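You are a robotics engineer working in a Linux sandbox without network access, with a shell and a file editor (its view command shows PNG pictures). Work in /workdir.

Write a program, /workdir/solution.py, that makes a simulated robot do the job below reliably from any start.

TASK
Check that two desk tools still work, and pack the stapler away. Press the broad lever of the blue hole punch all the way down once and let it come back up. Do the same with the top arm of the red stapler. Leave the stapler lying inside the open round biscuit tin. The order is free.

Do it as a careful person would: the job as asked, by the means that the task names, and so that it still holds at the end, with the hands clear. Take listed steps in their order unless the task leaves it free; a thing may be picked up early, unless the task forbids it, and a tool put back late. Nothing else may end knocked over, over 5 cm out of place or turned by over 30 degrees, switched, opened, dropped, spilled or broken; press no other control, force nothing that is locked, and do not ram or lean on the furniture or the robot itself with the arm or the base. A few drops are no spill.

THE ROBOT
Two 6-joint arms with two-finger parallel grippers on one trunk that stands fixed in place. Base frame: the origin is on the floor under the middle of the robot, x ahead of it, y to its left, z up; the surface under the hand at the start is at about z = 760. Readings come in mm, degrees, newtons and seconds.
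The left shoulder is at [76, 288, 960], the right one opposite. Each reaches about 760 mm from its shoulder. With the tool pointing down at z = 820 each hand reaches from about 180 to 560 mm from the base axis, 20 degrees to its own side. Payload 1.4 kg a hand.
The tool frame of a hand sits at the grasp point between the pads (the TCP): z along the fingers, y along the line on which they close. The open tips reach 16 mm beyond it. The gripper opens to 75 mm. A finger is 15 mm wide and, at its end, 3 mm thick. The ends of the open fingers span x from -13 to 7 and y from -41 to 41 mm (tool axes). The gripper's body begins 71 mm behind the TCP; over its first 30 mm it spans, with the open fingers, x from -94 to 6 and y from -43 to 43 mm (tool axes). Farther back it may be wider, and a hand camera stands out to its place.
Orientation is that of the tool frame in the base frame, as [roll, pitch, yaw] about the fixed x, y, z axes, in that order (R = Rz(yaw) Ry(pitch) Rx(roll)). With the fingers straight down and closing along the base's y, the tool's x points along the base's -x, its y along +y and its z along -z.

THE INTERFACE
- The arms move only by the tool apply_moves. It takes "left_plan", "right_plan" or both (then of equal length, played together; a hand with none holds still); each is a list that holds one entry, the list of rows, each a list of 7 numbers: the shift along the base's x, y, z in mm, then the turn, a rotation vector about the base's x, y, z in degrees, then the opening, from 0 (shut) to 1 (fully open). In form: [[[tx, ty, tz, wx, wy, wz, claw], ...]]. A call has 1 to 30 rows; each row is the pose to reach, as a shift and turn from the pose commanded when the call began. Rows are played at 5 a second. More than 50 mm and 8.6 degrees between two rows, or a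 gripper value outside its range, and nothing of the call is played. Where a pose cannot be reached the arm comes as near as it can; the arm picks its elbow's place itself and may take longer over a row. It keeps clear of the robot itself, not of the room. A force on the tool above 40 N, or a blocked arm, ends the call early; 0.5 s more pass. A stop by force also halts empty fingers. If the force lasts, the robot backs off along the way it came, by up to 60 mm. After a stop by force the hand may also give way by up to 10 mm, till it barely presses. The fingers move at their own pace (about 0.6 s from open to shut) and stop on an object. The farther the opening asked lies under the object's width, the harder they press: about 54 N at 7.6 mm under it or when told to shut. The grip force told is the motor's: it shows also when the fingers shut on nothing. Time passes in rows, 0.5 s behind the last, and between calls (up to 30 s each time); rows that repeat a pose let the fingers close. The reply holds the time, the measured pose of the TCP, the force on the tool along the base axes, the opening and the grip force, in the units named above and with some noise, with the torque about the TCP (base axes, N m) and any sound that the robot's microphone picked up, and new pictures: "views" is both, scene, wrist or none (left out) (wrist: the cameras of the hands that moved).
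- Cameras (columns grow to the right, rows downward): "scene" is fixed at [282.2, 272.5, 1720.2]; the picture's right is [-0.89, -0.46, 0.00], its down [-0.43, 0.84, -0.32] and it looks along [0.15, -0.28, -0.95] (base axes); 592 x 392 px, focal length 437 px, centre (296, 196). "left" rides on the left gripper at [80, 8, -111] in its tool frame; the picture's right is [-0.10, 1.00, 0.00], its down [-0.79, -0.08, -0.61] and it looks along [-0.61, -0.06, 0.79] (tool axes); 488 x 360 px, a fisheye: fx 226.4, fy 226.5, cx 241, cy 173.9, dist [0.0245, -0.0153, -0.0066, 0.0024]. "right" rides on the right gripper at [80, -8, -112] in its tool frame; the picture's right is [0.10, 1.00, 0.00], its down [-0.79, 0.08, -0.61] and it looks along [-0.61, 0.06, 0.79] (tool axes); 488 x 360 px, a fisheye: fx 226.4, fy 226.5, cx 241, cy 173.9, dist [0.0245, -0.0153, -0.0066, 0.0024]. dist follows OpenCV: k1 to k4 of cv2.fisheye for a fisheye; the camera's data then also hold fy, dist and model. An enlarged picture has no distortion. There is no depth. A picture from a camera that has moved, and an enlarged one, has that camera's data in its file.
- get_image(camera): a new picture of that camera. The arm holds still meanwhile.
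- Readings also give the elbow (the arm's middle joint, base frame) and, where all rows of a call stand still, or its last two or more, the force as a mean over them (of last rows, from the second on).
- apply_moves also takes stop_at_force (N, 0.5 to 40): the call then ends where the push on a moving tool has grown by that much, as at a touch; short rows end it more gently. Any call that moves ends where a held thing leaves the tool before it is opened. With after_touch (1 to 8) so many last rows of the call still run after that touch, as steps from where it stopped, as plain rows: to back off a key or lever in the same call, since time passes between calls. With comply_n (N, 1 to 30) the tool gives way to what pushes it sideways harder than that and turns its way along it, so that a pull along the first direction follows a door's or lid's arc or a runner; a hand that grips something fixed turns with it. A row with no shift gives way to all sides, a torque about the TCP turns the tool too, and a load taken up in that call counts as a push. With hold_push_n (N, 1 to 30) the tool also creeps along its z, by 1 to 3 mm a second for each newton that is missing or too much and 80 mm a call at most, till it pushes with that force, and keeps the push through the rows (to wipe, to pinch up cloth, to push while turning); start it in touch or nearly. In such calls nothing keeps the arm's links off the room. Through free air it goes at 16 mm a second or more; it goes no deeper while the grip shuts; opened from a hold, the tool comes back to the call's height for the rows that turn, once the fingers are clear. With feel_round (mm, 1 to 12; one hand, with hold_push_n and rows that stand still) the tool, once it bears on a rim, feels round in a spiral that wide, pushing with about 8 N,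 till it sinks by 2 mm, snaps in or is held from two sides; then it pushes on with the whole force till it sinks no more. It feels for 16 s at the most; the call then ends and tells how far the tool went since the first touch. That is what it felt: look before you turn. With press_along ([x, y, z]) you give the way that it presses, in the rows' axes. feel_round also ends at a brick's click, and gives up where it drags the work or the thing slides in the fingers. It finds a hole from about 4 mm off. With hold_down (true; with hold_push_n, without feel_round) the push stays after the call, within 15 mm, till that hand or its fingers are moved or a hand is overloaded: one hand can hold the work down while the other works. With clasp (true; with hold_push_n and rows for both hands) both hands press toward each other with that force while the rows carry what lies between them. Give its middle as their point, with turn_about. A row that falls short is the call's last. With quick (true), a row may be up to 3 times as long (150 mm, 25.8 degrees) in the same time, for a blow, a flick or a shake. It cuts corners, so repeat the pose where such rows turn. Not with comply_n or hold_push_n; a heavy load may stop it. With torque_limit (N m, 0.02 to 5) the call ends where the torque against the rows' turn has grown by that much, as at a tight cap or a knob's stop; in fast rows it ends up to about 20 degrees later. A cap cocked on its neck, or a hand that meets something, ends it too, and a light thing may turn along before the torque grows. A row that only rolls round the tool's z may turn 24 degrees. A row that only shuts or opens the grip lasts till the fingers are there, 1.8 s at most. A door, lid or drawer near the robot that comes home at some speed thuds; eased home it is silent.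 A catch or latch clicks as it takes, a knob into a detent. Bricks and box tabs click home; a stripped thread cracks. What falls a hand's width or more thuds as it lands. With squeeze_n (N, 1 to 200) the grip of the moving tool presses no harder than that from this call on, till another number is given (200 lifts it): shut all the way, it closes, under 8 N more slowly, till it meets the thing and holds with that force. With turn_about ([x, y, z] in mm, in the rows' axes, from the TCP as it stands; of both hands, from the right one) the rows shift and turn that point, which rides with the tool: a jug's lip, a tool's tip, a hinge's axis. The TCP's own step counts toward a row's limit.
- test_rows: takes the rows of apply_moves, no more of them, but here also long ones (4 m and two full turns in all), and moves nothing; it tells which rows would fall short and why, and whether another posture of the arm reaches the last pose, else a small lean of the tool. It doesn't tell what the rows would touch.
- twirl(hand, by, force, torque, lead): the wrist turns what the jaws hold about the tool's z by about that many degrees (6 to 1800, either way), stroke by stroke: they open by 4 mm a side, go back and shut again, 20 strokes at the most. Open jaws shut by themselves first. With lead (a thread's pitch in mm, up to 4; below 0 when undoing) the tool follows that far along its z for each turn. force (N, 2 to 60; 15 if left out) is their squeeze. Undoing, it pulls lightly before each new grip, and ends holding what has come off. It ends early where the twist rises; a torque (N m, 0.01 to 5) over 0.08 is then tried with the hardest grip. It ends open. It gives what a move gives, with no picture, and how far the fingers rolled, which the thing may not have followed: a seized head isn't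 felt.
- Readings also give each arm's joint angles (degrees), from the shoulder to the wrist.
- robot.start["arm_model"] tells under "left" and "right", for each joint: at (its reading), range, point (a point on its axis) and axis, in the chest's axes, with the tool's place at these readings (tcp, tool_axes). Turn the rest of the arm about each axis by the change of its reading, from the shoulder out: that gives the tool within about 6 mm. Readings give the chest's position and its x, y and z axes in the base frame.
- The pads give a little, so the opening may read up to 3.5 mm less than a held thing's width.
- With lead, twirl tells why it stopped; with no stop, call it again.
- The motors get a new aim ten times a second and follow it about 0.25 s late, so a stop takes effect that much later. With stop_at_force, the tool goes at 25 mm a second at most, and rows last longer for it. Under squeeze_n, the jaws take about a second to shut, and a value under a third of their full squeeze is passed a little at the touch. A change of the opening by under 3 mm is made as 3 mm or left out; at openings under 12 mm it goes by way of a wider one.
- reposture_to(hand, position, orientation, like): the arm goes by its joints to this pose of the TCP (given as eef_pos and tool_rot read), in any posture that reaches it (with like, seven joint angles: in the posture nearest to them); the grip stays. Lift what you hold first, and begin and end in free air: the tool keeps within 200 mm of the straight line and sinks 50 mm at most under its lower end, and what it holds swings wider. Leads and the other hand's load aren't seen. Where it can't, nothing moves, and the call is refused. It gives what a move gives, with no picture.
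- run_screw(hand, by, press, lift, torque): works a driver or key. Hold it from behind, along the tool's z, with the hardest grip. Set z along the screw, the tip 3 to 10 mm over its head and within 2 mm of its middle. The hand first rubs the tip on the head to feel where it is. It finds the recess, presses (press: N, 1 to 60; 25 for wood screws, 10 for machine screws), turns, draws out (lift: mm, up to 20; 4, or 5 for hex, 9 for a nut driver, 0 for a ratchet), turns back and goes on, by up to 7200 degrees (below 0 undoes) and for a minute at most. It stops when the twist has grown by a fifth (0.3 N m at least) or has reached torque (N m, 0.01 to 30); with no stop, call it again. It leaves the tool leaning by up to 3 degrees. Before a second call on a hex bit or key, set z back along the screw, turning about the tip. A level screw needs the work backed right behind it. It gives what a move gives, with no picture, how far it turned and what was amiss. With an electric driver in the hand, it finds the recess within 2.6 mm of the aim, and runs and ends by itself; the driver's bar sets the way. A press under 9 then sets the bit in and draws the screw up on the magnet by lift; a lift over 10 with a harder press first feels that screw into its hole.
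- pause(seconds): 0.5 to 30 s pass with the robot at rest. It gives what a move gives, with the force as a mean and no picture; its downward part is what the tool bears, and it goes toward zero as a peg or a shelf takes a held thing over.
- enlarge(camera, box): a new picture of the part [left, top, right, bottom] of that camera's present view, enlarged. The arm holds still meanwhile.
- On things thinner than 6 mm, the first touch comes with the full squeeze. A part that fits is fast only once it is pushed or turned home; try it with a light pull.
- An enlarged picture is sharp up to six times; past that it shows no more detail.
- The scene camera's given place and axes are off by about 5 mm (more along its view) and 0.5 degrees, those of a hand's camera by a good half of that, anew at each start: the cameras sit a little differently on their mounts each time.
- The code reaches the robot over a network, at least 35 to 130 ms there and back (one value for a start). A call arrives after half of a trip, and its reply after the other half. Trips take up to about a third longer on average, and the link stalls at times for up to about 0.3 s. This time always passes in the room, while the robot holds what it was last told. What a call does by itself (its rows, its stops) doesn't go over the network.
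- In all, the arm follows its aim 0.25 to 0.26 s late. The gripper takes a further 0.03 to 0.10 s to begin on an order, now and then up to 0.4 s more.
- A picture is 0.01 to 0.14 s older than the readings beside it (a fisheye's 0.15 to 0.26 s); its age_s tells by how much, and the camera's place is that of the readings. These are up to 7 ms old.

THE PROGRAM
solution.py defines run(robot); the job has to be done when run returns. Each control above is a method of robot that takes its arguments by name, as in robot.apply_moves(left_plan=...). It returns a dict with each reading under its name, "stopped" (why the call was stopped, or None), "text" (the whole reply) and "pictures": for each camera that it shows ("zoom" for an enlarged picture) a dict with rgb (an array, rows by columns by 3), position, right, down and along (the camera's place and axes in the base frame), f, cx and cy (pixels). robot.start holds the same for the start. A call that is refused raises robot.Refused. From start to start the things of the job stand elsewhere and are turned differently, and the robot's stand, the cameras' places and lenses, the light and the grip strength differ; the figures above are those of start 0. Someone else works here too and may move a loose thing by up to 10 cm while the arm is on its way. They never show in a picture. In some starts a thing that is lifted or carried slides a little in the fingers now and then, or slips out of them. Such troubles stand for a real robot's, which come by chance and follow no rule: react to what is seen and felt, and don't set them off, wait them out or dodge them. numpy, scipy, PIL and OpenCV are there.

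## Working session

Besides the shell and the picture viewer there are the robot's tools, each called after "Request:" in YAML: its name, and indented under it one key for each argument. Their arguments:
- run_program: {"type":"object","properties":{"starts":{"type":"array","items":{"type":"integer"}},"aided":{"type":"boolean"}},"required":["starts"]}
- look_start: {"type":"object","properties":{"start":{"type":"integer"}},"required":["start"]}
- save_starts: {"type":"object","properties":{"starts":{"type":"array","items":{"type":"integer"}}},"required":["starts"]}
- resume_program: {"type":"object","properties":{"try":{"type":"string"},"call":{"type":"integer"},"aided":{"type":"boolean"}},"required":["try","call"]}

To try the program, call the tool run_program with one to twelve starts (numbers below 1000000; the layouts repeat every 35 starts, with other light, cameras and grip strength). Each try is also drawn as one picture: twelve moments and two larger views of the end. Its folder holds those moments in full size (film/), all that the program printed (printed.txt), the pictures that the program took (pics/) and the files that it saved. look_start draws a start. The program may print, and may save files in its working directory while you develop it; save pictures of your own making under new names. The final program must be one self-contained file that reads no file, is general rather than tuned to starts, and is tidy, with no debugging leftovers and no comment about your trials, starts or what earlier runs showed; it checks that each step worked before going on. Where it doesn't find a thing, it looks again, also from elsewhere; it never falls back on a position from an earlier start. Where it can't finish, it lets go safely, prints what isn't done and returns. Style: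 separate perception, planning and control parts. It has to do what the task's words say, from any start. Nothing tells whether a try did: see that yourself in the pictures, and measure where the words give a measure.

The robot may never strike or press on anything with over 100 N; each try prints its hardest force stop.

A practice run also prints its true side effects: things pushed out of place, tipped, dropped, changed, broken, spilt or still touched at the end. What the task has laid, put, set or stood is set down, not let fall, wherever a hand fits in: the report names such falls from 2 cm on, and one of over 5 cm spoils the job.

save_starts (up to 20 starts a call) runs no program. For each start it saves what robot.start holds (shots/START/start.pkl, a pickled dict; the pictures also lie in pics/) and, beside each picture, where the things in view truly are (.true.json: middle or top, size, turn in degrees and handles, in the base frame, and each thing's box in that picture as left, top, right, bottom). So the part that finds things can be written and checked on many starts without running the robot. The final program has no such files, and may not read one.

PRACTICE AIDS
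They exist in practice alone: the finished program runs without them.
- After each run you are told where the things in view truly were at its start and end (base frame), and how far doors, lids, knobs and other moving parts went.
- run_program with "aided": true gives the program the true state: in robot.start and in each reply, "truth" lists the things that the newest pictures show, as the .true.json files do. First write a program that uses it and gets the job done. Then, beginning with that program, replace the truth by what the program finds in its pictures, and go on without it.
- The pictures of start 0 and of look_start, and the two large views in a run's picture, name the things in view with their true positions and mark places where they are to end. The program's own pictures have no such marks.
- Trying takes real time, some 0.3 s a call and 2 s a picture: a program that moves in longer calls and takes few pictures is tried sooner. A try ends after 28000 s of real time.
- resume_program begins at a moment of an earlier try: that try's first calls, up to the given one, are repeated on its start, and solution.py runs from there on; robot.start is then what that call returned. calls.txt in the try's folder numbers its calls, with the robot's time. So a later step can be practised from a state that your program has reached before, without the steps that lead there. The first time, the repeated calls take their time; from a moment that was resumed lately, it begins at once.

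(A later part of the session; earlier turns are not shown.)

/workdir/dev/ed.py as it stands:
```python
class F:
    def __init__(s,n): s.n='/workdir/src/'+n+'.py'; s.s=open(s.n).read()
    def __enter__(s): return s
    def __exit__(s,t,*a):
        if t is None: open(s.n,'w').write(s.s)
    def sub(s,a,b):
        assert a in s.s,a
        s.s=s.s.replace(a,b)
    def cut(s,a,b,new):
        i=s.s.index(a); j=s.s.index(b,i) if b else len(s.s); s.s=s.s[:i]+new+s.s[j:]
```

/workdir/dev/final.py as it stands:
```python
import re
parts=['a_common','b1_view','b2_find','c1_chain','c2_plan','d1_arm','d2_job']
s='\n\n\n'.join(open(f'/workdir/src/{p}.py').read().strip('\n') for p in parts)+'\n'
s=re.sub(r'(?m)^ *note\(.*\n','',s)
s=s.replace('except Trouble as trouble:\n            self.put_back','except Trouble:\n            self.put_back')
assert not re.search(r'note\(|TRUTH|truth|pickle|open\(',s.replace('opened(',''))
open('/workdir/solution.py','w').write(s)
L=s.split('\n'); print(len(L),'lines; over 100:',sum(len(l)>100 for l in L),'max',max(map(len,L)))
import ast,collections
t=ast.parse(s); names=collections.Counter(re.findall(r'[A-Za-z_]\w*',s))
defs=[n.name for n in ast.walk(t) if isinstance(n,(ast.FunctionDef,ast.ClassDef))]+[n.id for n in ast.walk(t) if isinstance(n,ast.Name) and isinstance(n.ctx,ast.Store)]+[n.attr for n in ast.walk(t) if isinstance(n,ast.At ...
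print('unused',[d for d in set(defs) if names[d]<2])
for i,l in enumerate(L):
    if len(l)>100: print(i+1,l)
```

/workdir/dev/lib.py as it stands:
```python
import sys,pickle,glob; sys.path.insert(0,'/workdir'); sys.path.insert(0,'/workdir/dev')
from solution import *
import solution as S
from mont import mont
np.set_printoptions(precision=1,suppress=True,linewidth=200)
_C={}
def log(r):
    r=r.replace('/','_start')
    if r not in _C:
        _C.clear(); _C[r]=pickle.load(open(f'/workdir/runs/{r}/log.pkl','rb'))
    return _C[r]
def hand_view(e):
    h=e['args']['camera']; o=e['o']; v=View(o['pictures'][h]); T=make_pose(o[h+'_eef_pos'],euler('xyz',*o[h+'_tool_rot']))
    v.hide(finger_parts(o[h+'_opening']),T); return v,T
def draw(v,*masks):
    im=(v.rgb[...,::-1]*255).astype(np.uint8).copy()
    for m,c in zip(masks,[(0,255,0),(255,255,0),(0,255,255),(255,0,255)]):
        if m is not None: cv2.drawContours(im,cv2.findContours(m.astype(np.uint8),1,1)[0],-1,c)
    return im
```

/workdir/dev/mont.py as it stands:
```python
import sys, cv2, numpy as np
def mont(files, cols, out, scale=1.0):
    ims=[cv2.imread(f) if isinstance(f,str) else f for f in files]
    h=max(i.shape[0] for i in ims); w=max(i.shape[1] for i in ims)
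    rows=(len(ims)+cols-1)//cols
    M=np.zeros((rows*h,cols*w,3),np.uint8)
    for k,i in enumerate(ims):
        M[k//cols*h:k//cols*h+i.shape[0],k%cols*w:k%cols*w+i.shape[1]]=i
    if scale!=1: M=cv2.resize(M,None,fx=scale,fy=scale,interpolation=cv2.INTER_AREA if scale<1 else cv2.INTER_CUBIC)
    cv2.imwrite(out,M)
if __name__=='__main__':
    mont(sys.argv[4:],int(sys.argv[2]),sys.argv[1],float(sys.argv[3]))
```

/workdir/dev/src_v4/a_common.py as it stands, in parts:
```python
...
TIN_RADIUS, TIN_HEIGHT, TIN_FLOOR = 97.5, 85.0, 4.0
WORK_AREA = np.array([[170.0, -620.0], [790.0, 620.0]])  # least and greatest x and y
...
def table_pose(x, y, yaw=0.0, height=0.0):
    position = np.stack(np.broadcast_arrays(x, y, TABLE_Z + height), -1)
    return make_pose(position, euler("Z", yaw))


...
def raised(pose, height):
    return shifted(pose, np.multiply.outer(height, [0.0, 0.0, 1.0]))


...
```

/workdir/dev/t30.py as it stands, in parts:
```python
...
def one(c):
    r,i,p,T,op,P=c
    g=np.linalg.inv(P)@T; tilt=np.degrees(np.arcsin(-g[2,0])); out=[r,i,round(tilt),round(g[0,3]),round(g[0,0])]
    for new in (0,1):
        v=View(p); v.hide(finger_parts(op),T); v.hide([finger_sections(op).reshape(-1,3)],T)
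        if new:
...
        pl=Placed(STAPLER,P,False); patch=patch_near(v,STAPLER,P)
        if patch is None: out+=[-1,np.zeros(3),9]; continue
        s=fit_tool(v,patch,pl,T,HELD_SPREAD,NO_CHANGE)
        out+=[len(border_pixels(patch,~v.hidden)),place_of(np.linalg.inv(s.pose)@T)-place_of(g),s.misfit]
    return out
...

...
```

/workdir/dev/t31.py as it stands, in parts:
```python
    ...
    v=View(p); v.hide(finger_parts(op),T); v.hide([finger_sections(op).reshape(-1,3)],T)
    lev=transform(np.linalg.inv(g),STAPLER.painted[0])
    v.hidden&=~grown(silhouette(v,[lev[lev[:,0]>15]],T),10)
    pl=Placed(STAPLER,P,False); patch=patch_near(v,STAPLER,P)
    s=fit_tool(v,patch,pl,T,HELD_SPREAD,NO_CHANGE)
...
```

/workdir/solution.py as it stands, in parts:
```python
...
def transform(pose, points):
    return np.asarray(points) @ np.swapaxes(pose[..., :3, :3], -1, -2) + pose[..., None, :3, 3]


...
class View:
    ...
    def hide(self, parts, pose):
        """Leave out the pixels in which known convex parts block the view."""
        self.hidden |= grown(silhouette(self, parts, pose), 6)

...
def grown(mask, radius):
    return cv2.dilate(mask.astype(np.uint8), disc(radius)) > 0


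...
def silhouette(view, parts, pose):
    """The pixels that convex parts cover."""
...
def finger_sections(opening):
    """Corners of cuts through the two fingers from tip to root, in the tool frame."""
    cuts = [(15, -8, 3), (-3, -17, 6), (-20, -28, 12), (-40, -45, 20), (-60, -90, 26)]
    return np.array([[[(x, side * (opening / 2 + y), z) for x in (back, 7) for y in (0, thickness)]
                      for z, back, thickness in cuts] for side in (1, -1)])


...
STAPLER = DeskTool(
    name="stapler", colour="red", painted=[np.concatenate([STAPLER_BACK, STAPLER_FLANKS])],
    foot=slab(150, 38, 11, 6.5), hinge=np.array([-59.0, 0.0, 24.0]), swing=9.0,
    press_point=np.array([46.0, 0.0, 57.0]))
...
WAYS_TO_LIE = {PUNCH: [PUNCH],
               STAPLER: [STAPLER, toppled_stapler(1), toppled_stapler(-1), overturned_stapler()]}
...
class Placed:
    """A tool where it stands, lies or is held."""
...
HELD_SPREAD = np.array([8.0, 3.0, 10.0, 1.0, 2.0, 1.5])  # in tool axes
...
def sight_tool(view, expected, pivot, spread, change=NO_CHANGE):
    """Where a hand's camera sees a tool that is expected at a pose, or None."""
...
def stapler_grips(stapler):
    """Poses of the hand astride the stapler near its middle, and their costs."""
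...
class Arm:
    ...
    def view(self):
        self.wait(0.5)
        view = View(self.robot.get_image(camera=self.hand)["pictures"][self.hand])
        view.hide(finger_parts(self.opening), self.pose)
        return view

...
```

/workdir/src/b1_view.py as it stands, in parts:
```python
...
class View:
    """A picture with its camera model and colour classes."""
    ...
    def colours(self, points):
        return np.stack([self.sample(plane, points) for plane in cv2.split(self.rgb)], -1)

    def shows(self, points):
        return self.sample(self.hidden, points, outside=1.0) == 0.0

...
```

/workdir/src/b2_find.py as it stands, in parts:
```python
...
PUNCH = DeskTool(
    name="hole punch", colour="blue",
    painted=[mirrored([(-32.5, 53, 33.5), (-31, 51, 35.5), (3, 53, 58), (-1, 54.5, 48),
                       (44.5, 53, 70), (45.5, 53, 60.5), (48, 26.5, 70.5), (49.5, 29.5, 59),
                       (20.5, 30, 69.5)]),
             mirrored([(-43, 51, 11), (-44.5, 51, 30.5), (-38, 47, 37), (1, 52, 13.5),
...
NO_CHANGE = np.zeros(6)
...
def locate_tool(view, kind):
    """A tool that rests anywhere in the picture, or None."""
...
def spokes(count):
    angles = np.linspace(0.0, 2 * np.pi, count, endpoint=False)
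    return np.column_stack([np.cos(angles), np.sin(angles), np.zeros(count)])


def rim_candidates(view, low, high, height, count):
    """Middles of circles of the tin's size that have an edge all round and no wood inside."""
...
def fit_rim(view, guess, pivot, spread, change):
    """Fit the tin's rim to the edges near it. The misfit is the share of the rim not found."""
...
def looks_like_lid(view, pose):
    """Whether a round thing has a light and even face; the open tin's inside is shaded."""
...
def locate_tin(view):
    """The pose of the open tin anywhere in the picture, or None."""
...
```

View /workdir/dev/m1.png

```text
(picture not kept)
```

```bash
cd /workdir/dev && cp -r ../src src_v4 && python3 - <<'EOF'
from ed import F
with F('b1_view') as f:
    f.sub('''        self.hidden |= grown(silhouette(self, parts, pose), 6)
''','''        self.hidden |= grown(silhouette(self, parts, pose), 6)

    def reveal(self, parts, pose):
        """Take in again the pixels in which known convex parts lie in front of the rest."""
        self.hidden &= ~grown(silhouette(self, parts, pose), 10)
''')
with F('b2_find') as f:
    f.sub('''def plan_grid(''','''def sight_held(view, tool, hand, grip, opening):
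    """Where a hand's camera sees the tool that the hand is to hold in a grip, or None.

    Between the fingers its back glares, so only the underside of its near end counts there.
    """
    lowered = transform(np.linalg.inv(grip), tool.painted[0] - [0.0, 0.0, 10.0])
    view.hide([finger_sections(opening).reshape(-1, 3)], hand)
    view.reveal([lowered[lowered[:, 0] > 15.0]], hand)
    planned = Placed(tool, hand @ np.linalg.inv(grip), on_table=False)
    return sight_tool(view, planned, hand, HELD_SPREAD)


def plan_grid(''')
with F('d2_job') as f:
    f.cut('        view.hide([finger_sections(self.arm.opening)','        if seen is not None:','''        seen = sight_held(view, self.stapler, hand, self.transfer.grip, self.arm.opening)
''')
EOF
cd .. && python3 dev/final.py && diff dev/final_v4.py solution.py; cd dev
python3 - <<'EOF'
s=open('t30.py').read()
s=s.replace("""            lev=transform(np.linalg.inv(g),STAPLER.painted[0])
            v.hidden&=~grown(silhouette(v,[lev[lev[:,0]>15]],T),10)
""","""            sight_held(v,STAPLER,T,g,op)
""")
s+='''
for j in (5,8): print('ALL',len(R),'least points',min(o[j] for o in R),'misfit pct',np.percentile([o[j+2] for o in R],[50,95,99,100]).round(2).tolist())
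for t in WAYS_TO_LIE[STAPLER]:
    print('ALL',t.resting_on,min((transform(np.linalg.inv(g),t.painted[0]-[0,0,10])[:,0]>15).sum() for g in stapler_grips(t)[0]))
'''
open('t30.py','w').write(s)
EOF
python3 t30.py > o1.txt; awk '($3>=28 && $7==1 && $1>"011") || $1=="ALL"' o1.txt
```

```text
1411 lines; over 100: 0 max 100
unused []
194a195,198
>     def reveal(self, parts, pose):
>         """Take in again the pixels in which known convex parts lie in front of the rest."""
>         self.hidden &= ~grown(silhouette(self, parts, pose), 10)
> 
493a498,509
> def sight_held(view, tool, hand, grip, opening):
>     """Where a hand's camera sees the tool that the hand is to hold in a grip, or None.
> 
>     Between the fingers its back glares, so only the underside of its near end counts there.
>     """
>     lowered = transform(np.linalg.inv(grip), tool.painted[0] - [0.0, 0.0, 10.0])
>     view.hide([finger_sections(opening).reshape(-1, 3)], hand)
>     view.reveal([lowered[lowered[:, 0] > 15.0]], hand)
>     planned = Placed(tool, hand @ np.linalg.inv(grip), on_table=False)
>     return sight_tool(view, planned, hand, HELD_SPREAD)
> 
> 
1239,1241c1255
<         view.hide([finger_sections(self.arm.opening).reshape(-1, 3)], hand)
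<         planned = Placed(self.stapler, hand @ np.linalg.inv(self.transfer.grip), on_table=False)
<         seen = sight_tool(view, planned, hand, HELD_SPREAD)
---
>         seen = sight_held(view, self.stapler, hand, self.transfer.grip, self.arm.opening)
011_start16      tilt  35 along   0 dir  1 ( 7) | n>=160 z  -6.8.. -6.1 mis<=0.70 | n>=213 z  -5.5.. -4.9 mis<=0.64
011_start17      tilt  28 along   0 dir  1 ( 9) | n>=166 z  -8.6..  0.1 mis<=0.60 | n>=166 z  -8.6..  0.6 mis<=0.60
011_start19      tilt  28 along   0 dir  1 ( 7) | n>=224 z   0.8..  2.4 mis<=0.50 | n>=247 z   1.3..  3.4 mis<=0.51
011_start35      tilt  35 along   0 dir  1 ( 7) | n>=161 z  -0.9.. -0.3 mis<=0.61 | n>=180 z  -1.2.. -0.7 mis<=0.56
011_start38      tilt  35 along   0 dir  1 ( 7) | n>=160 z  -4.6.. -2.0 mis<=0.84 | n>=172 z  -4.6.. -2.2 mis<=0.82
011_start40      tilt  35 along   0 dir  1 ( 7) | n>=163 z  -1.6.. -0.6 mis<=0.77 | n>=192 z  -1.7.. -0.8 mis<=0.71
012_start44      tilt  35 along   0 dir  1 ( 1) | n>=161 z  -1.9.. -1.9 mis<=0.35 | n>=199 z  -2.6.. -2.6 mis<=0.36
013_start46      tilt  28 along   0 dir  1 (11) | n>=184 z  -3.0.. 24.3 mis<=0.47 | n>=207 z  -2.7.. 23.4 mis<=0.48
015_start52      tilt  28 along   0 dir  1 ( 7) | n>=181 z  -4.6.. -4.0 mis<=0.58 | n>=207 z  -4.3.. -3.3 mis<=1.21
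015_start54      tilt  35 along   0 dir  1 ( 7) | n>=161 z  -2.6.. -1.2 mis<=0.75 | n>=198 z  -2.5.. -1.6 mis<=0.67
016_start46      tilt  35 along   0 dir  1 (14) | n>= 94 z  -9.5..  0.2 mis<=0.52 | n>=175 z  -5.7..  0.5 mis<=0.59
016_start70      tilt  35 along   0 dir  1 (14) | n>=120 z  -3.6..  0.4 mis<=0.77 | n>=157 z  -2.8..  0.8 mis<=1.13
017_start73      tilt  35 along   0 dir  1 ( 1) | n>=138 z  -3.9.. -3.9 mis<=0.38 | n>=179 z  -4.0.. -4.0 mis<=0.41
018_start75      tilt  35 along   0 dir  1 ( 9) | n>=123 z  -4.2.. -1.8 mis<=0.67 | n>=174 z  -3.6.. -2.2 mis<=0.66
018_start78      tilt  35 along   0 dir  1 ( 9) | n>=143 z  -4.9.. 13.6 mis<=1.19 | n>=193 z  -5.0.. 14.0 mis<=1.00
018_start82      tilt  35 along   0 dir  1 ( 7) | n>=124 z  -5.3.. -2.3 mis<=1.14 | n>=165 z  -4.9.. -3.2 mis<=1.04
018_start84      tilt  28 along   0 dir  1 ( 7) | n>=178 z  -5.6.. -4.0 mis<=0.40 | n>=200 z  -5.8.. -4.3 mis<=0.39
018_start87      tilt  35 along   0 dir  1 ( 7) | n>=136 z  -3.0.. -1.4 mis<=0.88 | n>=177 z  -2.4.. -0.3 mis<=1.15
033_start104     tilt  35 along   0 dir  1 ( 9) | n>=161 z  -4.0.. 17.7 mis<=1.12 | n>=200 z  -4.4.. 18.4 mis<=1.03
033_start107     tilt  28 along   0 dir  1 ( 9) | n>=200 z  -2.8.. 22.7 mis<=0.43 | n>=223 z  -2.5.. 22.7 mis<=0.43
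033_start108     tilt  35 along   0 dir  1 ( 9) | n>=114 z -10.2.. -1.6 mis<=1.03 | n>=157 z  -4.0.. -2.3 mis<=1.11
033_start109     tilt  28 along   0 dir  1 ( 2) | n>=204 z  -5.2.. -4.8 mis<=0.58 | n>=224 z  -5.0.. -4.5 mis<=0.57
033_start109     tilt  28 along   0 dir  1 ( 7) | n>=195 z  -5.2.. -3.6 mis<=0.69 | n>=211 z  -5.1.. -3.4 mis<=0.65
039_start10025   tilt  35 along  15 dir  1 (12) | n>=  0 z  -4.3.. -0.0 mis<=4.00 | n>=115 z  -4.6.. -1.9 mis<=0.76
ALL 573 least points 0 misfit pct [0.41, 0.7, 1.12, 4.0]
ALL 573 least points 115 misfit pct [0.42, 0.71, 1.03, 1.21]
ALL foot 10
ALL side 5
ALL side 5
ALL back 12
```

```bash
cd /workdir && cp solution.py dev/final_v5.py && md5sum solution.py
```

```text
3d7a6c42ca0663f5cdce5110929e7a93  solution.py
```

Request:
run_program:
  starts: [10034,10035,10036,10037,10038,10039,10040,10041,10042,10043,10044,10060]

```text
start 10034: the program ran to its end; ended at 153 s after 121 calls; force stops 0; side effects: none; picture: runs/041_start10034/film.png
truly, at the start (base frame, mm): hole punch lever middle [430.0, -50.0, 818.0], turned to -0.0 degrees (shut 0.0, open 16.0); stapler arm middle [435.0, -243.0, 801.0], turned to -0.0 degrees (shut 0.0, open 9.0); stapler middle [434.0, -242.0, 776.0], turned -25.0 degrees; biscuit tin middle [426.0, 203.0, 802.0], turned 171.0 degrees; lid middle [420.0, 430.0, 777.0], turned -90.0 degrees; hole punch middle [440.0, -50.0, 779.0], turned -90.0 degrees; glue pot middle [655.0, 335.0, 783.0], turned -90.0 degrees; grey board middle [645.0, -205.0, 761.0], turned -4.0 degrees; bone folder middle [654.0, 152.0, 763.0], turned -78.0 degrees; sponge middle [665.0, 480.0, 775.0]; eraser middle [630.0, -40.0, 766.0], turned -65.0 degrees; iron weight middle [778.0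, -338.0, 799.0], turned -90.0 degrees; foil sheet middle [774.0, 315.0, 761.0], its own corners [[726.0, 390.0, 761.0], [723.0, 241.0, 760.0], [823.0, 239.0, 760.0], [825.0, 389.0, 761.0]], 100% lying open; ruler middle [630.0, -610.0, 761.0], turned -88.0 degrees; pencil middle [685.0, -25.0, 764.0], turned -96.0 degrees; cotton rag middle [646.0, 624.0, 770.0], its own corners [[684.0, 668.0, 761.0], [737.0, 605.0, 761.0], [581.0, 543.0, 761.0], [607.0, 651.0, 765.0]], 64% lying open
truly, at the end (base frame, mm): hole punch lever middle [430.0, -50.0, 818.0], turned to -0.0 degrees (shut 0.0, open 16.0); stapler arm middle [429.0, 203.0, 805.0], turned to -0.0 degrees (shut 0.0, open 9.0); stapler middle [428.0, 202.0, 780.0], turned 50.0 degrees; biscuit tin middle [426.0, 203.0, 802.0], turned 171.0 degrees; lid middle [420.0, 430.0, 777.0], turned -90.0 degrees; ruler middle [630.0, -610.0, 761.0], turned -88.0 degrees; cotton rag middle [646.0, 624.0, 770.0], its own corners [[684.0, 668.0, 761.0], [737.0, 605.0, 761.0], [581.0, 543.0, 761.0], [607.0, 651.0, 765.0]], 64% lying open; glue pot middle [655.0, 335.0, 783.0], turned -90.0 degrees
truly, parts that move: hole punch lever turns from 0 (shut) to 16 (open) degrees: -0 at the start, -0 to 16 on the way, -0 at the end; stapler arm turns from 0 (shut) to 9 (open) degrees: -0 at the start, -0 to 9 on the way, -0 at the end
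Done.

start 10035: the program ran to its end; ended at 158 s after 126 calls; force stops 0; side effects: none; picture: runs/041_start10035/film.png
truly, at the start (base frame, mm): hole punch lever middle [480.0, -100.0, 818.0], turned to -0.0 degrees (shut 0.0, open 16.0); stapler arm middle [472.0, -310.0, 801.0], turned to -0.0 degrees (shut 0.0, open 9.0); stapler middle [473.0, -311.0, 776.0], turned 130.0 degrees; biscuit tin middle [440.0, 135.0, 802.0], turned -19.0 degrees; lid middle [470.0, 380.0, 777.0], turned -90.0 degrees; hole punch middle [490.0, -100.0, 779.0], turned -90.0 degrees
truly, at the end (base frame, mm): hole punch lever middle [480.0, -100.0, 818.0], turned to -0.0 degrees (shut 0.0, open 16.0); stapler arm middle [439.0, 139.0, 805.0], turned to -0.0 degrees (shut 0.0, open 9.0); stapler middle [440.0, 140.0, 780.0], turned -129.0 degrees; biscuit tin middle [440.0, 135.0, 802.0], turned -19.0 degrees; lid middle [470.0, 380.0, 777.0], turned -90.0 degrees
truly, parts that move: hole punch lever turns from 0 (shut) to 16 (open) degrees: -0 at the start, -0 to 16 on the way, -0 at the end; stapler arm turns from 0 (shut) to 9 (open) degrees: -0 at the start, -0 to 9 on the way, -0 at the end
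Done.

start 10036: the program ran to its end; ended at 234 s after 175 calls; force stops 0; side effects: none; picture: runs/041_start10036/film.png
truly, at the start (base frame, mm): hole punch lever middle [480.0, -50.0, 818.0], turned to -0.0 degrees (shut 0.0, open 16.0); stapler arm middle [563.0, -197.0, 801.0], turned to -0.0 degrees (shut 0.0, open 9.0); stapler middle [564.0, -198.0, 776.0], turned 111.0 degrees; biscuit tin middle [484.0, 145.0, 802.0], turned 164.0 degrees; lid middle [470.0, 430.0, 777.0], turned -90.0 degrees; hole punch middle [490.0, -50.0, 779.0], turned -90.0 degrees; glue pot middle [705.0, 335.0, 783.0], turned -90.0 degrees; grey board middle [695.0, -205.0, 761.0], turned -4.0 degrees; bone folder middle [704.0, 152.0, 763.0], turned -78.0 degrees; sponge middle [715.0, 480.0, 775.0]; eraser middle [680.0, -40.0, 766.0], turned -65.0 degrees; ruler middle [680.0, -610.0, 761.0], turned -88.0 degrees; iron weight middle [828.0, -338.0, 799.0], turned -90.0 degrees; foil sheet middle [824.0, 315.0, 761.0], its own corners [[776.0, 390.0, 761.0], [773.0, 241.0, 760.0], [873.0, 239.0, 760.0], [875.0, 389.0, 761.0]], 100% lying open
truly, at the end (base frame, mm): hole punch lever middle [480.0, -50.0, 818.0], turned to -0.0 degrees (shut 0.0, open 16.0); stapler arm middle [489.0, 148.0, 805.0], turned to -0.0 degrees (shut 0.0, open 9.0); stapler middle [488.0, 148.0, 780.0], turned -19.0 degrees; biscuit tin middle [484.0, 145.0, 802.0], turned 164.0 degrees; lid middle [470.0, 430.0, 777.0], turned -90.0 degrees
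truly, parts that move: hole punch lever turns from 0 (shut) to 16 (open) degrees: -0 at the start, -0 to 16 on the way, -0 at the end; stapler arm turns from 0 (shut) to 9 (open) degrees: -0 at the start, -0 to 9 on the way, -0 at the end; fifth signature turns from 0 (shut) to 175 (open) degrees: -0 at the start, -0 to -0 on the way, -0 at the end; third signature turns from 0 (shut) to 175 (open) degrees: -0 at the start, -0 to -0 on the way, -0 at the end; fourth signature turns from 0 (shut) to 175 (open) degrees: -0 at the start, -0 to -0 on the way, -0 at the end; second signature turns from 0 (shut) to 175 (open) degrees: -0 at the start, -0 to -0 on the way, -0 at the end
Setback: the stapler is not where it was.
Done.

start 10037: the program ran to its end; ended at 152 s after 119 calls; force stops 0; side effects: none; picture: runs/041_start10037/film.png
truly, at the start (base frame, mm): hole punch lever middle [480.0, -100.0, 818.0], turned to -0.0 degrees (shut 0.0, open 16.0); stapler arm middle [482.0, -234.0, 801.0], turned to -0.0 degrees (shut 0.0, open 9.0); stapler middle [481.0, -234.0, 776.0], turned -2.0 degrees; biscuit tin middle [495.0, 133.0, 802.0], turned -22.0 degrees; lid middle [470.0, 380.0, 777.0], turned -90.0 degrees; hole punch middle [490.0, -100.0, 779.0], turned -90.0 degrees; grey board middle [695.0, -255.0, 761.0], turned -4.0 degrees; glue pot middle [705.0, 285.0, 783.0], turned -90.0 degrees; sponge middle [715.0, 430.0, 775.0]; eraser middle [680.0, -90.0, 766.0], turned -65.0 degrees; bone folder middle [704.0, 102.0, 763.0], turned -78.0 degrees; pencil middle [735.0, -75.0, 764.0], turned -96.0 degrees; cotton rag middle [696.0, 574.0, 770.0], its own corners [[734.0, 618.0, 761.0], [787.0, 555.0, 761.0], [631.0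, 493.0, 761.0], [657.0, 601.0, 765.0]], 64% lying open; foil sheet middle [824.0, 265.0, 761.0], its own corners [[776.0, 340.0, 761.0], [773.0, 191.0, 760.0], [873.0, 189.0, 760.0], [875.0, 339.0, 761.0]], 100% lying open
truly, at the end (base frame, mm): hole punch lever middle [480.0, -100.0, 818.0], turned to -0.0 degrees (shut 0.0, open 16.0); stapler arm middle [498.0, 136.0, 805.0], turned to -0.0 degrees (shut 0.0, open 9.0); stapler middle [497.0, 135.0, 780.0], turned 40.0 degrees; biscuit tin middle [495.0, 133.0, 802.0], turned -22.0 degrees; lid middle [470.0, 380.0, 777.0], turned -90.0 degrees
truly, parts that move: hole punch lever turns from 0 (shut) to 16 (open) degrees: -0 at the start, -0 to 16 on the way, -0 at the end; stapler arm turns from 0 (shut) to 9 (open) degrees: -0 at the start, -0 to 9 on the way, -0 at the end
Done.

start 10038: the program ran to its end; ended at 250 s after 196 calls; force stops 0; side effects: none; picture: runs/041_start10038/film.png
truly, at the start (base frame, mm): hole punch lever middle [480.0, -50.0, 818.0], turned to -0.0 degrees (shut 0.0, open 16.0); stapler arm middle [540.0, -246.0, 801.0], turned to -0.0 degrees (shut 0.0, open 9.0); stapler middle [540.0, -247.0, 776.0], turned 91.0 degrees; biscuit tin middle [471.0, 198.0, 802.0], turned 85.0 degrees; lid middle [470.0, 430.0, 777.0], turned -90.0 degrees; hole punch middle [490.0, -50.0, 779.0], turned -90.0 degrees
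truly, at the end (base frame, mm): hole punch lever middle [480.0, -50.0, 818.0], turned to -0.0 degrees (shut 0.0, open 16.0); stapler arm middle [477.0, 197.0, 805.0], turned to -0.0 degrees (shut 0.0, open 9.0); stapler middle [478.0, 197.0, 780.0], turned 169.0 degrees; biscuit tin middle [471.0, 198.0, 802.0], turned 85.0 degrees; lid middle [470.0, 430.0, 777.0], turned -90.0 degrees
truly, parts that move: hole punch lever turns from 0 (shut) to 16 (open) degrees: -0 at the start, -0 to 16 on the way, -0 at the end; stapler arm turns from 0 (shut) to 9 (open) degrees: -0 at the start, -0 to 9 on the way, -0 at the end; fifth signature turns from 0 (shut) to 175 (open) degrees: -0 at the start, -0 to -0 on the way, -0 at the end; third signature turns from 0 (shut) to 175 (open) degrees: -0 at the start, -0 to -0 on the way, -0 at the end; fourth signature turns from 0 (shut) to 175 (open) degrees: -0 at the start, -0 to -0 on the way, -0 at the end
Setback: the stapler has slid down in the fingers.
Setback: the stapler has slipped out of the fingers.
Done.

start 10039: the program ran to its end; ended at 216 s after 166 calls; force stops 0; side effects: none; picture: runs/041_start10039/film.png
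truly, at the start (base frame, mm): hole punch lever middle [480.0, -50.0, 818.0], turned to -0.0 degrees (shut 0.0, open 16.0); stapler arm middle [533.0, -207.0, 801.0], turned to -0.0 degrees (shut 0.0, open 9.0); stapler middle [532.0, -206.0, 776.0], turned -61.0 degrees; biscuit tin middle [504.0, 138.0, 802.0], turned 3.0 degrees; lid middle [470.0, 430.0, 777.0], turned -90.0 degrees; glue pot middle [705.0, 335.0, 783.0], turned -90.0 degrees; bone folder middle [705.0, 152.0, 763.0], turned -78.0 degrees; hole punch middle [490.0, -50.0, 779.0], turned -90.0 degrees; sponge middle [715.0, 480.0, 775.0]
truly, at the end (base frame, mm): hole punch lever middle [480.0, -50.0, 818.0], turned to -0.0 degrees (shut 0.0, open 16.0); stapler arm middle [506.0, 143.0, 805.0], turned to -0.0 degrees (shut 0.0, open 9.0); stapler middle [505.0, 143.0, 780.0], turned 42.0 degrees; biscuit tin middle [504.0, 138.0, 802.0], turned 3.0 degrees; lid middle [470.0, 430.0, 777.0], turned -90.0 degrees
truly, parts that move: hole punch lever turns from 0 (shut) to 16 (open) degrees: -0 at the start, -0 to 16 on the way, -0 at the end; stapler arm turns from 0 (shut) to 9 (open) degrees: -0 at the start, -0 to 9 on the way, -0 at the end; third signature turns from 0 (shut) to 175 (open) degrees: -0 at the start, -0 to -0 on the way, -0 at the end; fifth signature turns from 0 (shut) to 175 (open) degrees: -0 at the start, -0 to -0 on the way, -0 at the end; fourth signature turns from 0 (shut) to 175 (open) degrees: -0 at the start, -0 to -0 on the way, -0 at the end; front board turns from 90 (shut) to 0 (open) degrees: 0 at the start, 0 to 0 on the way, 0 at the end
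Done.

start 10040: the program ran to its end; ended at 156 s after 119 calls; force stops 0; side effects: none; picture: runs/041_start10040/film.png
truly, at the start (base frame, mm): hole punch lever middle [480.0, -100.0, 818.0], turned to -0.0 degrees (shut 0.0, open 16.0); stapler arm middle [405.0, -352.0, 801.0], turned to -0.0 degrees (shut 0.0, open 9.0); stapler middle [405.0, -353.0, 776.0], turned 84.0 degrees; biscuit tin middle [444.0, 80.0, 802.0], turned -95.0 degrees; lid middle [470.0, 380.0, 777.0], turned -90.0 degrees; hole punch middle [490.0, -100.0, 779.0], turned -90.0 degrees
truly, at the end (base frame, mm): hole punch lever middle [480.0, -100.0, 818.0], turned to -0.0 degrees (shut 0.0, open 16.0); stapler arm middle [439.0, 81.0, 805.0], turned to -0.0 degrees (shut 0.0, open 9.0); stapler middle [440.0, 82.0, 780.0], turned -130.0 degrees; biscuit tin middle [444.0, 80.0, 802.0], turned -95.0 degrees; lid middle [470.0, 380.0, 777.0], turned -90.0 degrees
truly, parts that move: hole punch lever turns from 0 (shut) to 16 (open) degrees: -0 at the start, -0 to 16 on the way, -0 at the end; stapler arm turns from 0 (shut) to 9 (open) degrees: -0 at the start, -0 to 9 on the way, -0 at the end
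Done.

start 10041: the program ran to its end; ended at 217 s after 169 calls; force stops 0; side effects: none; picture: runs/041_start10041/film.png
truly, at the start (base frame, mm): hole punch lever middle [480.0, 0.0, 818.0], turned to -0.0 degrees (shut 0.0, open 16.0); stapler arm middle [506.0, -180.0, 801.0], turned to -0.0 degrees (shut 0.0, open 9.0); stapler middle [505.0, -179.0, 776.0], turned -41.0 degrees; biscuit tin middle [489.0, 206.0, 802.0], turned -83.0 degrees; lid middle [470.0, 480.0, 777.0], turned -90.0 degrees; hole punch middle [490.0, 0.0, 779.0], turned -90.0 degrees; glue pot middle [705.0, 385.0, 783.0], turned -90.0 degrees; bone folder middle [704.0, 202.0, 763.0], turned -78.0 degrees; grey board middle [695.0, -155.0, 761.0], turned -4.0 degrees; ruler middle [680.0, -560.0, 761.0], turned -88.0 degrees; sponge middle [715.0, 530.0, 775.0]; eraser middle [680.0, 10.0, 766.0], turned -65.0 degrees; iron weight middle [828.0, -288.0, 799.0], turned -90.0 degrees; foil sheet middle [824.0, 365.0, 761.0], its own corners [[776.0, 440.0, 761.0], [773.0, 291.0, 760.0], [873.0, 289.0, 760.0], [875.0, 439.0, 761.0]], 100% lying open; pencil middle [735.0, 25.0, 764.0], turned -96.0 degrees
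truly, at the end (base frame, mm): hole punch lever middle [480.0, 0.0, 818.0], turned to -0.0 degrees (shut 0.0, open 16.0); stapler arm middle [486.0, 210.0, 805.0], turned to -0.0 degrees (shut 0.0, open 9.0); stapler middle [488.0, 209.0, 780.0], turned 170.0 degrees; biscuit tin middle [489.0, 206.0, 802.0], turned -83.0 degrees; lid middle [470.0, 480.0, 777.0], turned -90.0 degrees; ruler middle [680.0, -560.0, 761.0], turned -88.0 degrees
truly, parts that move: hole punch lever turns from 0 (shut) to 16 (open) degrees: -0 at the start, -0 to 16 on the way, -0 at the end; stapler arm turns from 0 (shut) to 9 (open) degrees: -0 at the start, -0 to 9 on the way, -0 at the end
Done.

start 10042: the program ran to its end; ended at 157 s after 119 calls; force stops 0; side effects: none; picture: runs/041_start10042/film.png
truly, at the start (base frame, mm): hole punch lever middle [530.0, -100.0, 818.0], turned to -0.0 degrees (shut 0.0, open 16.0); stapler arm middle [488.0, -253.0, 801.0], turned to -0.0 degrees (shut 0.0, open 9.0); stapler middle [489.0, -253.0, 776.0], turned 159.0 degrees; biscuit tin middle [518.0, 101.0, 802.0], turned -172.0 degrees; lid middle [520.0, 380.0, 777.0], turned -90.0 degrees; hole punch middle [540.0, -100.0, 779.0], turned -90.0 degrees
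truly, at the end (base frame, mm): hole punch lever middle [530.0, -100.0, 818.0], turned to -0.0 degrees (shut 0.0, open 16.0); stapler arm middle [518.0, 104.0, 805.0], turned to -0.0 degrees (shut 0.0, open 9.0); stapler middle [519.0, 105.0, 780.0], turned -140.0 degrees; biscuit tin middle [518.0, 101.0, 802.0], turned -172.0 degrees; lid middle [520.0, 380.0, 777.0], turned -90.0 degrees
truly, parts that move: hole punch lever turns from 0 (shut) to 16 (open) degrees: -0 at the start, -0 to 16 on the way, -0 at the end; stapler arm turns from 0 (shut) to 9 (open) degrees: -0 at the start, -0 to 9 on the way, -0 at the end
Done.

start 10043: the program ran to its end; ended at 158 s after 121 calls; force stops 0; side effects: none; picture: runs/041_start10043/film.png
truly, at the start (base frame, mm): hole punch lever middle [530.0, -100.0, 818.0], turned to -0.0 degrees (shut 0.0, open 16.0); stapler arm middle [513.0, -398.0, 801.0], turned to -0.0 degrees (shut 0.0, open 9.0); stapler middle [514.0, -399.0, 776.0], turned 149.0 degrees; biscuit tin middle [542.0, 121.0, 802.0], turned -42.0 degrees; lid middle [520.0, 380.0, 777.0], turned -90.0 degrees; hole punch middle [540.0, -100.0, 779.0], turned -90.0 degrees
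truly, at the end (base frame, mm): hole punch lever middle [530.0, -100.0, 818.0], turned to -0.0 degrees (shut 0.0, open 16.0); stapler arm middle [548.0, 125.0, 805.0], turned to -0.0 degrees (shut 0.0, open 9.0); stapler middle [549.0, 126.0, 780.0], turned -139.0 degrees; biscuit tin middle [542.0, 121.0, 802.0], turned -42.0 degrees; lid middle [520.0, 380.0, 777.0], turned -90.0 degrees
truly, parts that move: hole punch lever turns from 0 (shut) to 16 (open) degrees: -0 at the start, -0 to 16 on the way, -0 at the end; stapler arm turns from 0 (shut) to 9 (open) degrees: -0 at the start, -0 to 9 on the way, -0 at the end
Done.

start 10044: the program ran to its end; ended at 173 s after 137 calls; force stops 0; side effects: none; picture: runs/041_start10044/film.png
truly, at the start (base frame, mm): hole punch lever middle [480.0, -100.0, 818.0], turned to -0.0 degrees (shut 0.0, open 16.0); stapler arm middle [487.0, -295.0, 801.0], turned to -0.0 degrees (shut 0.0, open 9.0); stapler middle [486.0, -296.0, 776.0], turned 51.0 degrees; biscuit tin middle [435.0, 129.0, 802.0], turned 98.0 degrees; lid middle [470.0, 380.0, 777.0], turned -90.0 degrees; hole punch middle [490.0, -100.0, 779.0], turned -90.0 degrees; glue pot middle [705.0, 285.0, 783.0], turned -90.0 degrees; grey board middle [695.0, -255.0, 761.0], turned -4.0 degrees; sponge middle [715.0, 430.0, 775.0]; eraser middle [680.0, -90.0, 766.0], turned -65.0 degrees; bone folder middle [704.0, 102.0, 763.0], turned -78.0 degrees; cotton rag middle [696.0, 574.0, 770.0], its own corners [[734.0, 618.0, 761.0], [787.0, 555.0, 761.0], [631.0, 493.0, 761.0], [657.0, 601.0, 765.0]], 64% lying open; pencil middle [735.0, -75.0, 764.0], turned -96.0 degrees; foil sheet middle [824.0, 265.0, 761.0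], its own corners [[776.0, 340.0, 761.0], [773.0, 191.0, 760.0], [873.0, 189.0, 760.0], [875.0, 339.0, 761.0]], 100% lying open
truly, at the end (base frame, mm): hole punch lever middle [480.0, -100.0, 818.0], turned to -0.0 degrees (shut 0.0, open 16.0); stapler arm middle [437.0, 129.0, 805.0], turned to -0.0 degrees (shut 0.0, open 9.0); stapler middle [437.0, 128.0, 780.0], turned 50.0 degrees; biscuit tin middle [435.0, 129.0, 802.0], turned 98.0 degrees; lid middle [470.0, 380.0, 777.0], turned -90.0 degrees
truly, parts that move: hole punch lever turns from 0 (shut) to 16 (open) degrees: -0 at the start, -0 to 16 on the way, -0 at the end; stapler arm turns from 0 (shut) to 9 (open) degrees: -0 at the start, -0 to 9 on the way, -0 at the end
Done.

start 10060: the program ran to its end; ended at 152 s after 121 calls; force stops 0; side effects: none; picture: runs/041_start10060/film.png
truly, at the start (base frame, mm): hole punch lever middle [530.0, -50.0, 818.0], turned to -0.0 degrees (shut 0.0, open 16.0); stapler arm middle [541.0, -200.0, 801.0], turned to -0.0 degrees (shut 0.0, open 9.0); stapler middle [540.0, -201.0, 776.0], turned 32.0 degrees; biscuit tin middle [521.0, 162.0, 802.0], turned -167.0 degrees; lid middle [520.0, 430.0, 777.0], turned -90.0 degrees; hole punch middle [540.0, -50.0, 779.0], turned -90.0 degrees; grey board middle [745.0, -205.0, 761.0], turned -4.0 degrees; glue pot middle [755.0, 335.0, 783.0], turned -90.0 degrees; bone folder middle [754.0, 152.0, 763.0], turned -78.0 degrees; sponge middle [765.0, 480.0, 775.0]; eraser middle [730.0, -40.0, 766.0], turned -65.0 degrees
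truly, at the end (base frame, mm): hole punch lever middle [530.0, -50.0, 818.0], turned to -0.0 degrees (shut 0.0, open 16.0); stapler arm middle [526.0, 166.0, 805.0], turned to -0.0 degrees (shut 0.0, open 9.0); stapler middle [525.0, 166.0, 780.0], turned 41.0 degrees; biscuit tin middle [521.0, 162.0, 802.0], turned -167.0 degrees; lid middle [520.0, 430.0, 777.0], turned -90.0 degrees
truly, parts that move: hole punch lever turns from 0 (shut) to 16 (open) degrees: -0 at the start, -0 to 16 on the way, -0 at the end; stapler arm turns from 0 (shut) to 9 (open) degrees: -0 at the start, -0 to 9 on the way, -0 at the end
Done.
```

View /workdir/runs/041_start10038/film.png

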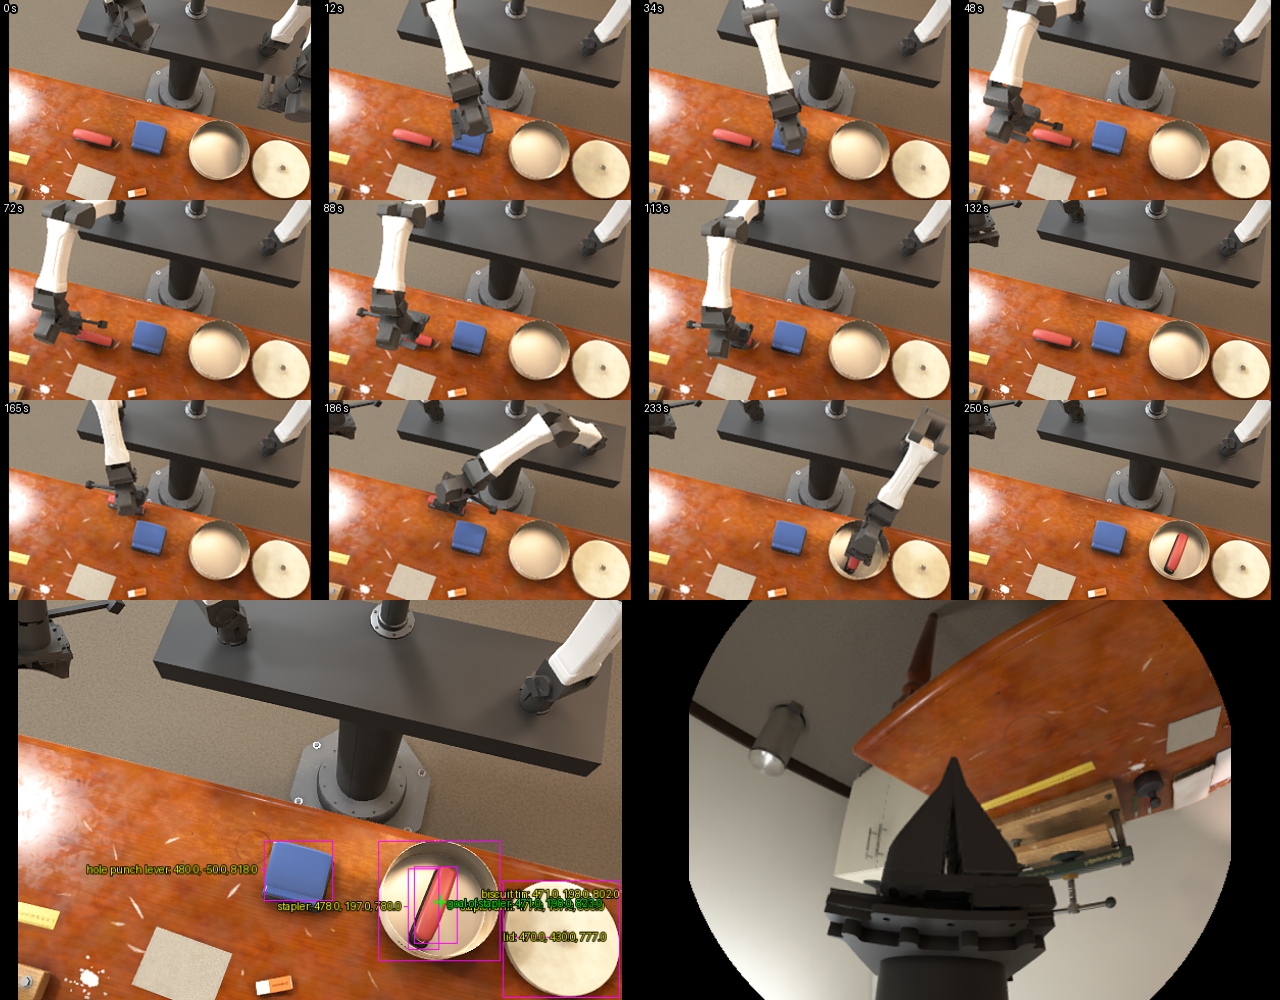

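```bash
cd /workdir && for s in 10038 10044; do ls runs/041_start$s/pics | grep png | sed 's/.png//' | tr '\n' ' '; echo; awk '{printf "%s", substr($4,1,1)}' runs/041_start$s/calls.txt; echo; done
```

```text
000_left 000_right 000_scene 004_scene 005_zoom 006_zoom 011_right 015_right 023_right 035_right 038_scene 039_zoom 040_zoom 045_right 049_right 058_right 071_right 074_scene 075_zoom 076_zoom 081_right 085_right 091_right 096_right 101_right 105_right 122_scene 123_zoom 124_zoom 129_right 133_right 138_right 141_right 146_right 150_right 154_right 161_scene 162_zoom 163_zoom 168_left 172_left 176_left 181_left 185_left 188_left 193_left 198_left 203_left 206_left 209_left 225_scene 226_zoom 227_zoom 
aageeaapgaapgaaaapgaaaaaaaapgageeaapgaapgaaaaapgaaaaaaaaapgageeaapgaapgaaapgaapgaapgaapgpaaaaaaaaaaaageeaapgaapgaapgapgaapgaapgapgapaaageeaapgaapgaapgaapgaapgapgaapgaaapgaapgapgapgaaaaaaaaaaaaagee
000_left 000_right 000_scene 003_scene 004_zoom 005_zoom 008_left 015_right 019_right 025_right 039_right 042_scene 043_zoom 044_zoom 047_left 054_right 058_right 064_right 078_right 080_scene 081_zoom 082_zoom 085_left 092_right 096_right 103_right 108_right 113_right 117_right 121_right 129_right 135_right 141_right 146_right 159_scene 160_zoom 161_zoom 
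aageeapgaaapgaapgaaapgaaaaaaaaapgageeapgaaapgaapgaaapgaaaaaaaaapgageeapgaaapgaapgaaaapgaapgaapgaapgapgaaaaapgaaapgaaapgaaapgaaaaaaaaaagee
```

```bash
cd /workdir/dev && cat > t32.py <<'EOF'
from lib import *
import json
from PIL import Image
D='/workdir/runs/041_start10044/pics/'
def pic(n):
    p=json.load(open(D+n+'.json')); p['rgb']=np.array(Image.open(D+n+'.png').convert('RGB')); return p
for n in (3,42,80,159):
    v=View(pic(f'{n:03d}_scene'))
    print(n,[locate_tool(View(pic(f'{n+k:03d}_zoom')),t) is not None for k,t in ((1,PUNCH),(2,STAPLER))],locate_tin(v) is not None)
    for x,y,_ in rim_candidates(v,*WORK_AREA,TIN_HEIGHT,count=3):
        g=table_pose(x,y); s=fit_rim(v,g,raised(g,TIN_HEIGHT),np.array([10,10,10,.5,.5,.1]),NO_CHANGE)
        rings=np.concatenate([r*spokes(r) for r in range(5,86,5)]); face=transform(raised(s.pose,TIN_HEIGHT),rings)
        print('   ',x,y,round(s.misfit,2),looks_like_lid(v,s.pose),np.percentile(v.colours(face[v.shows(face)])[:,1],[5,50,95]).round(2).tolist(),np.median(v.brightness[v.masks['wood']]).round(2))
mont([D+'003_scene.png',D+'008_left.png'],2,'m1.png')
EOF
python3 t32.py
```

```text
3 [True, True] False
    500.0 331.0 0.35 True [0.91, 0.97, 0.99] 0.7
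    461.0 106.0 0.73 False [0.39, 0.82, 0.99] 0.7
    278.0 -59.0 0.7 False [0.14, 0.26, 0.6] 0.7
42 [True, True] False
    497.0 331.0 0.4 True [0.91, 0.97, 0.99] 0.7
    461.0 106.0 0.68 False [0.4, 0.82, 0.98] 0.7
    275.0 -59.0 0.69 False [0.14, 0.26, 0.6] 0.7
80 [True, True] False
    500.0 331.0 0.38 True [0.91, 0.97, 0.99] 0.7
    461.0 109.0 0.72 False [0.39, 0.82, 0.97] 0.7
    278.0 -59.0 0.72 False [0.14, 0.26, 0.6] 0.7
159 [True, True] True
    497.0 331.0 0.38 True [0.91, 0.97, 0.99] 0.71
    449.0 121.0 0.31 False [0.25, 0.56, 0.87] 0.71
    461.0 109.0 0.66 False [0.26, 0.59, 0.9] 0.71
```

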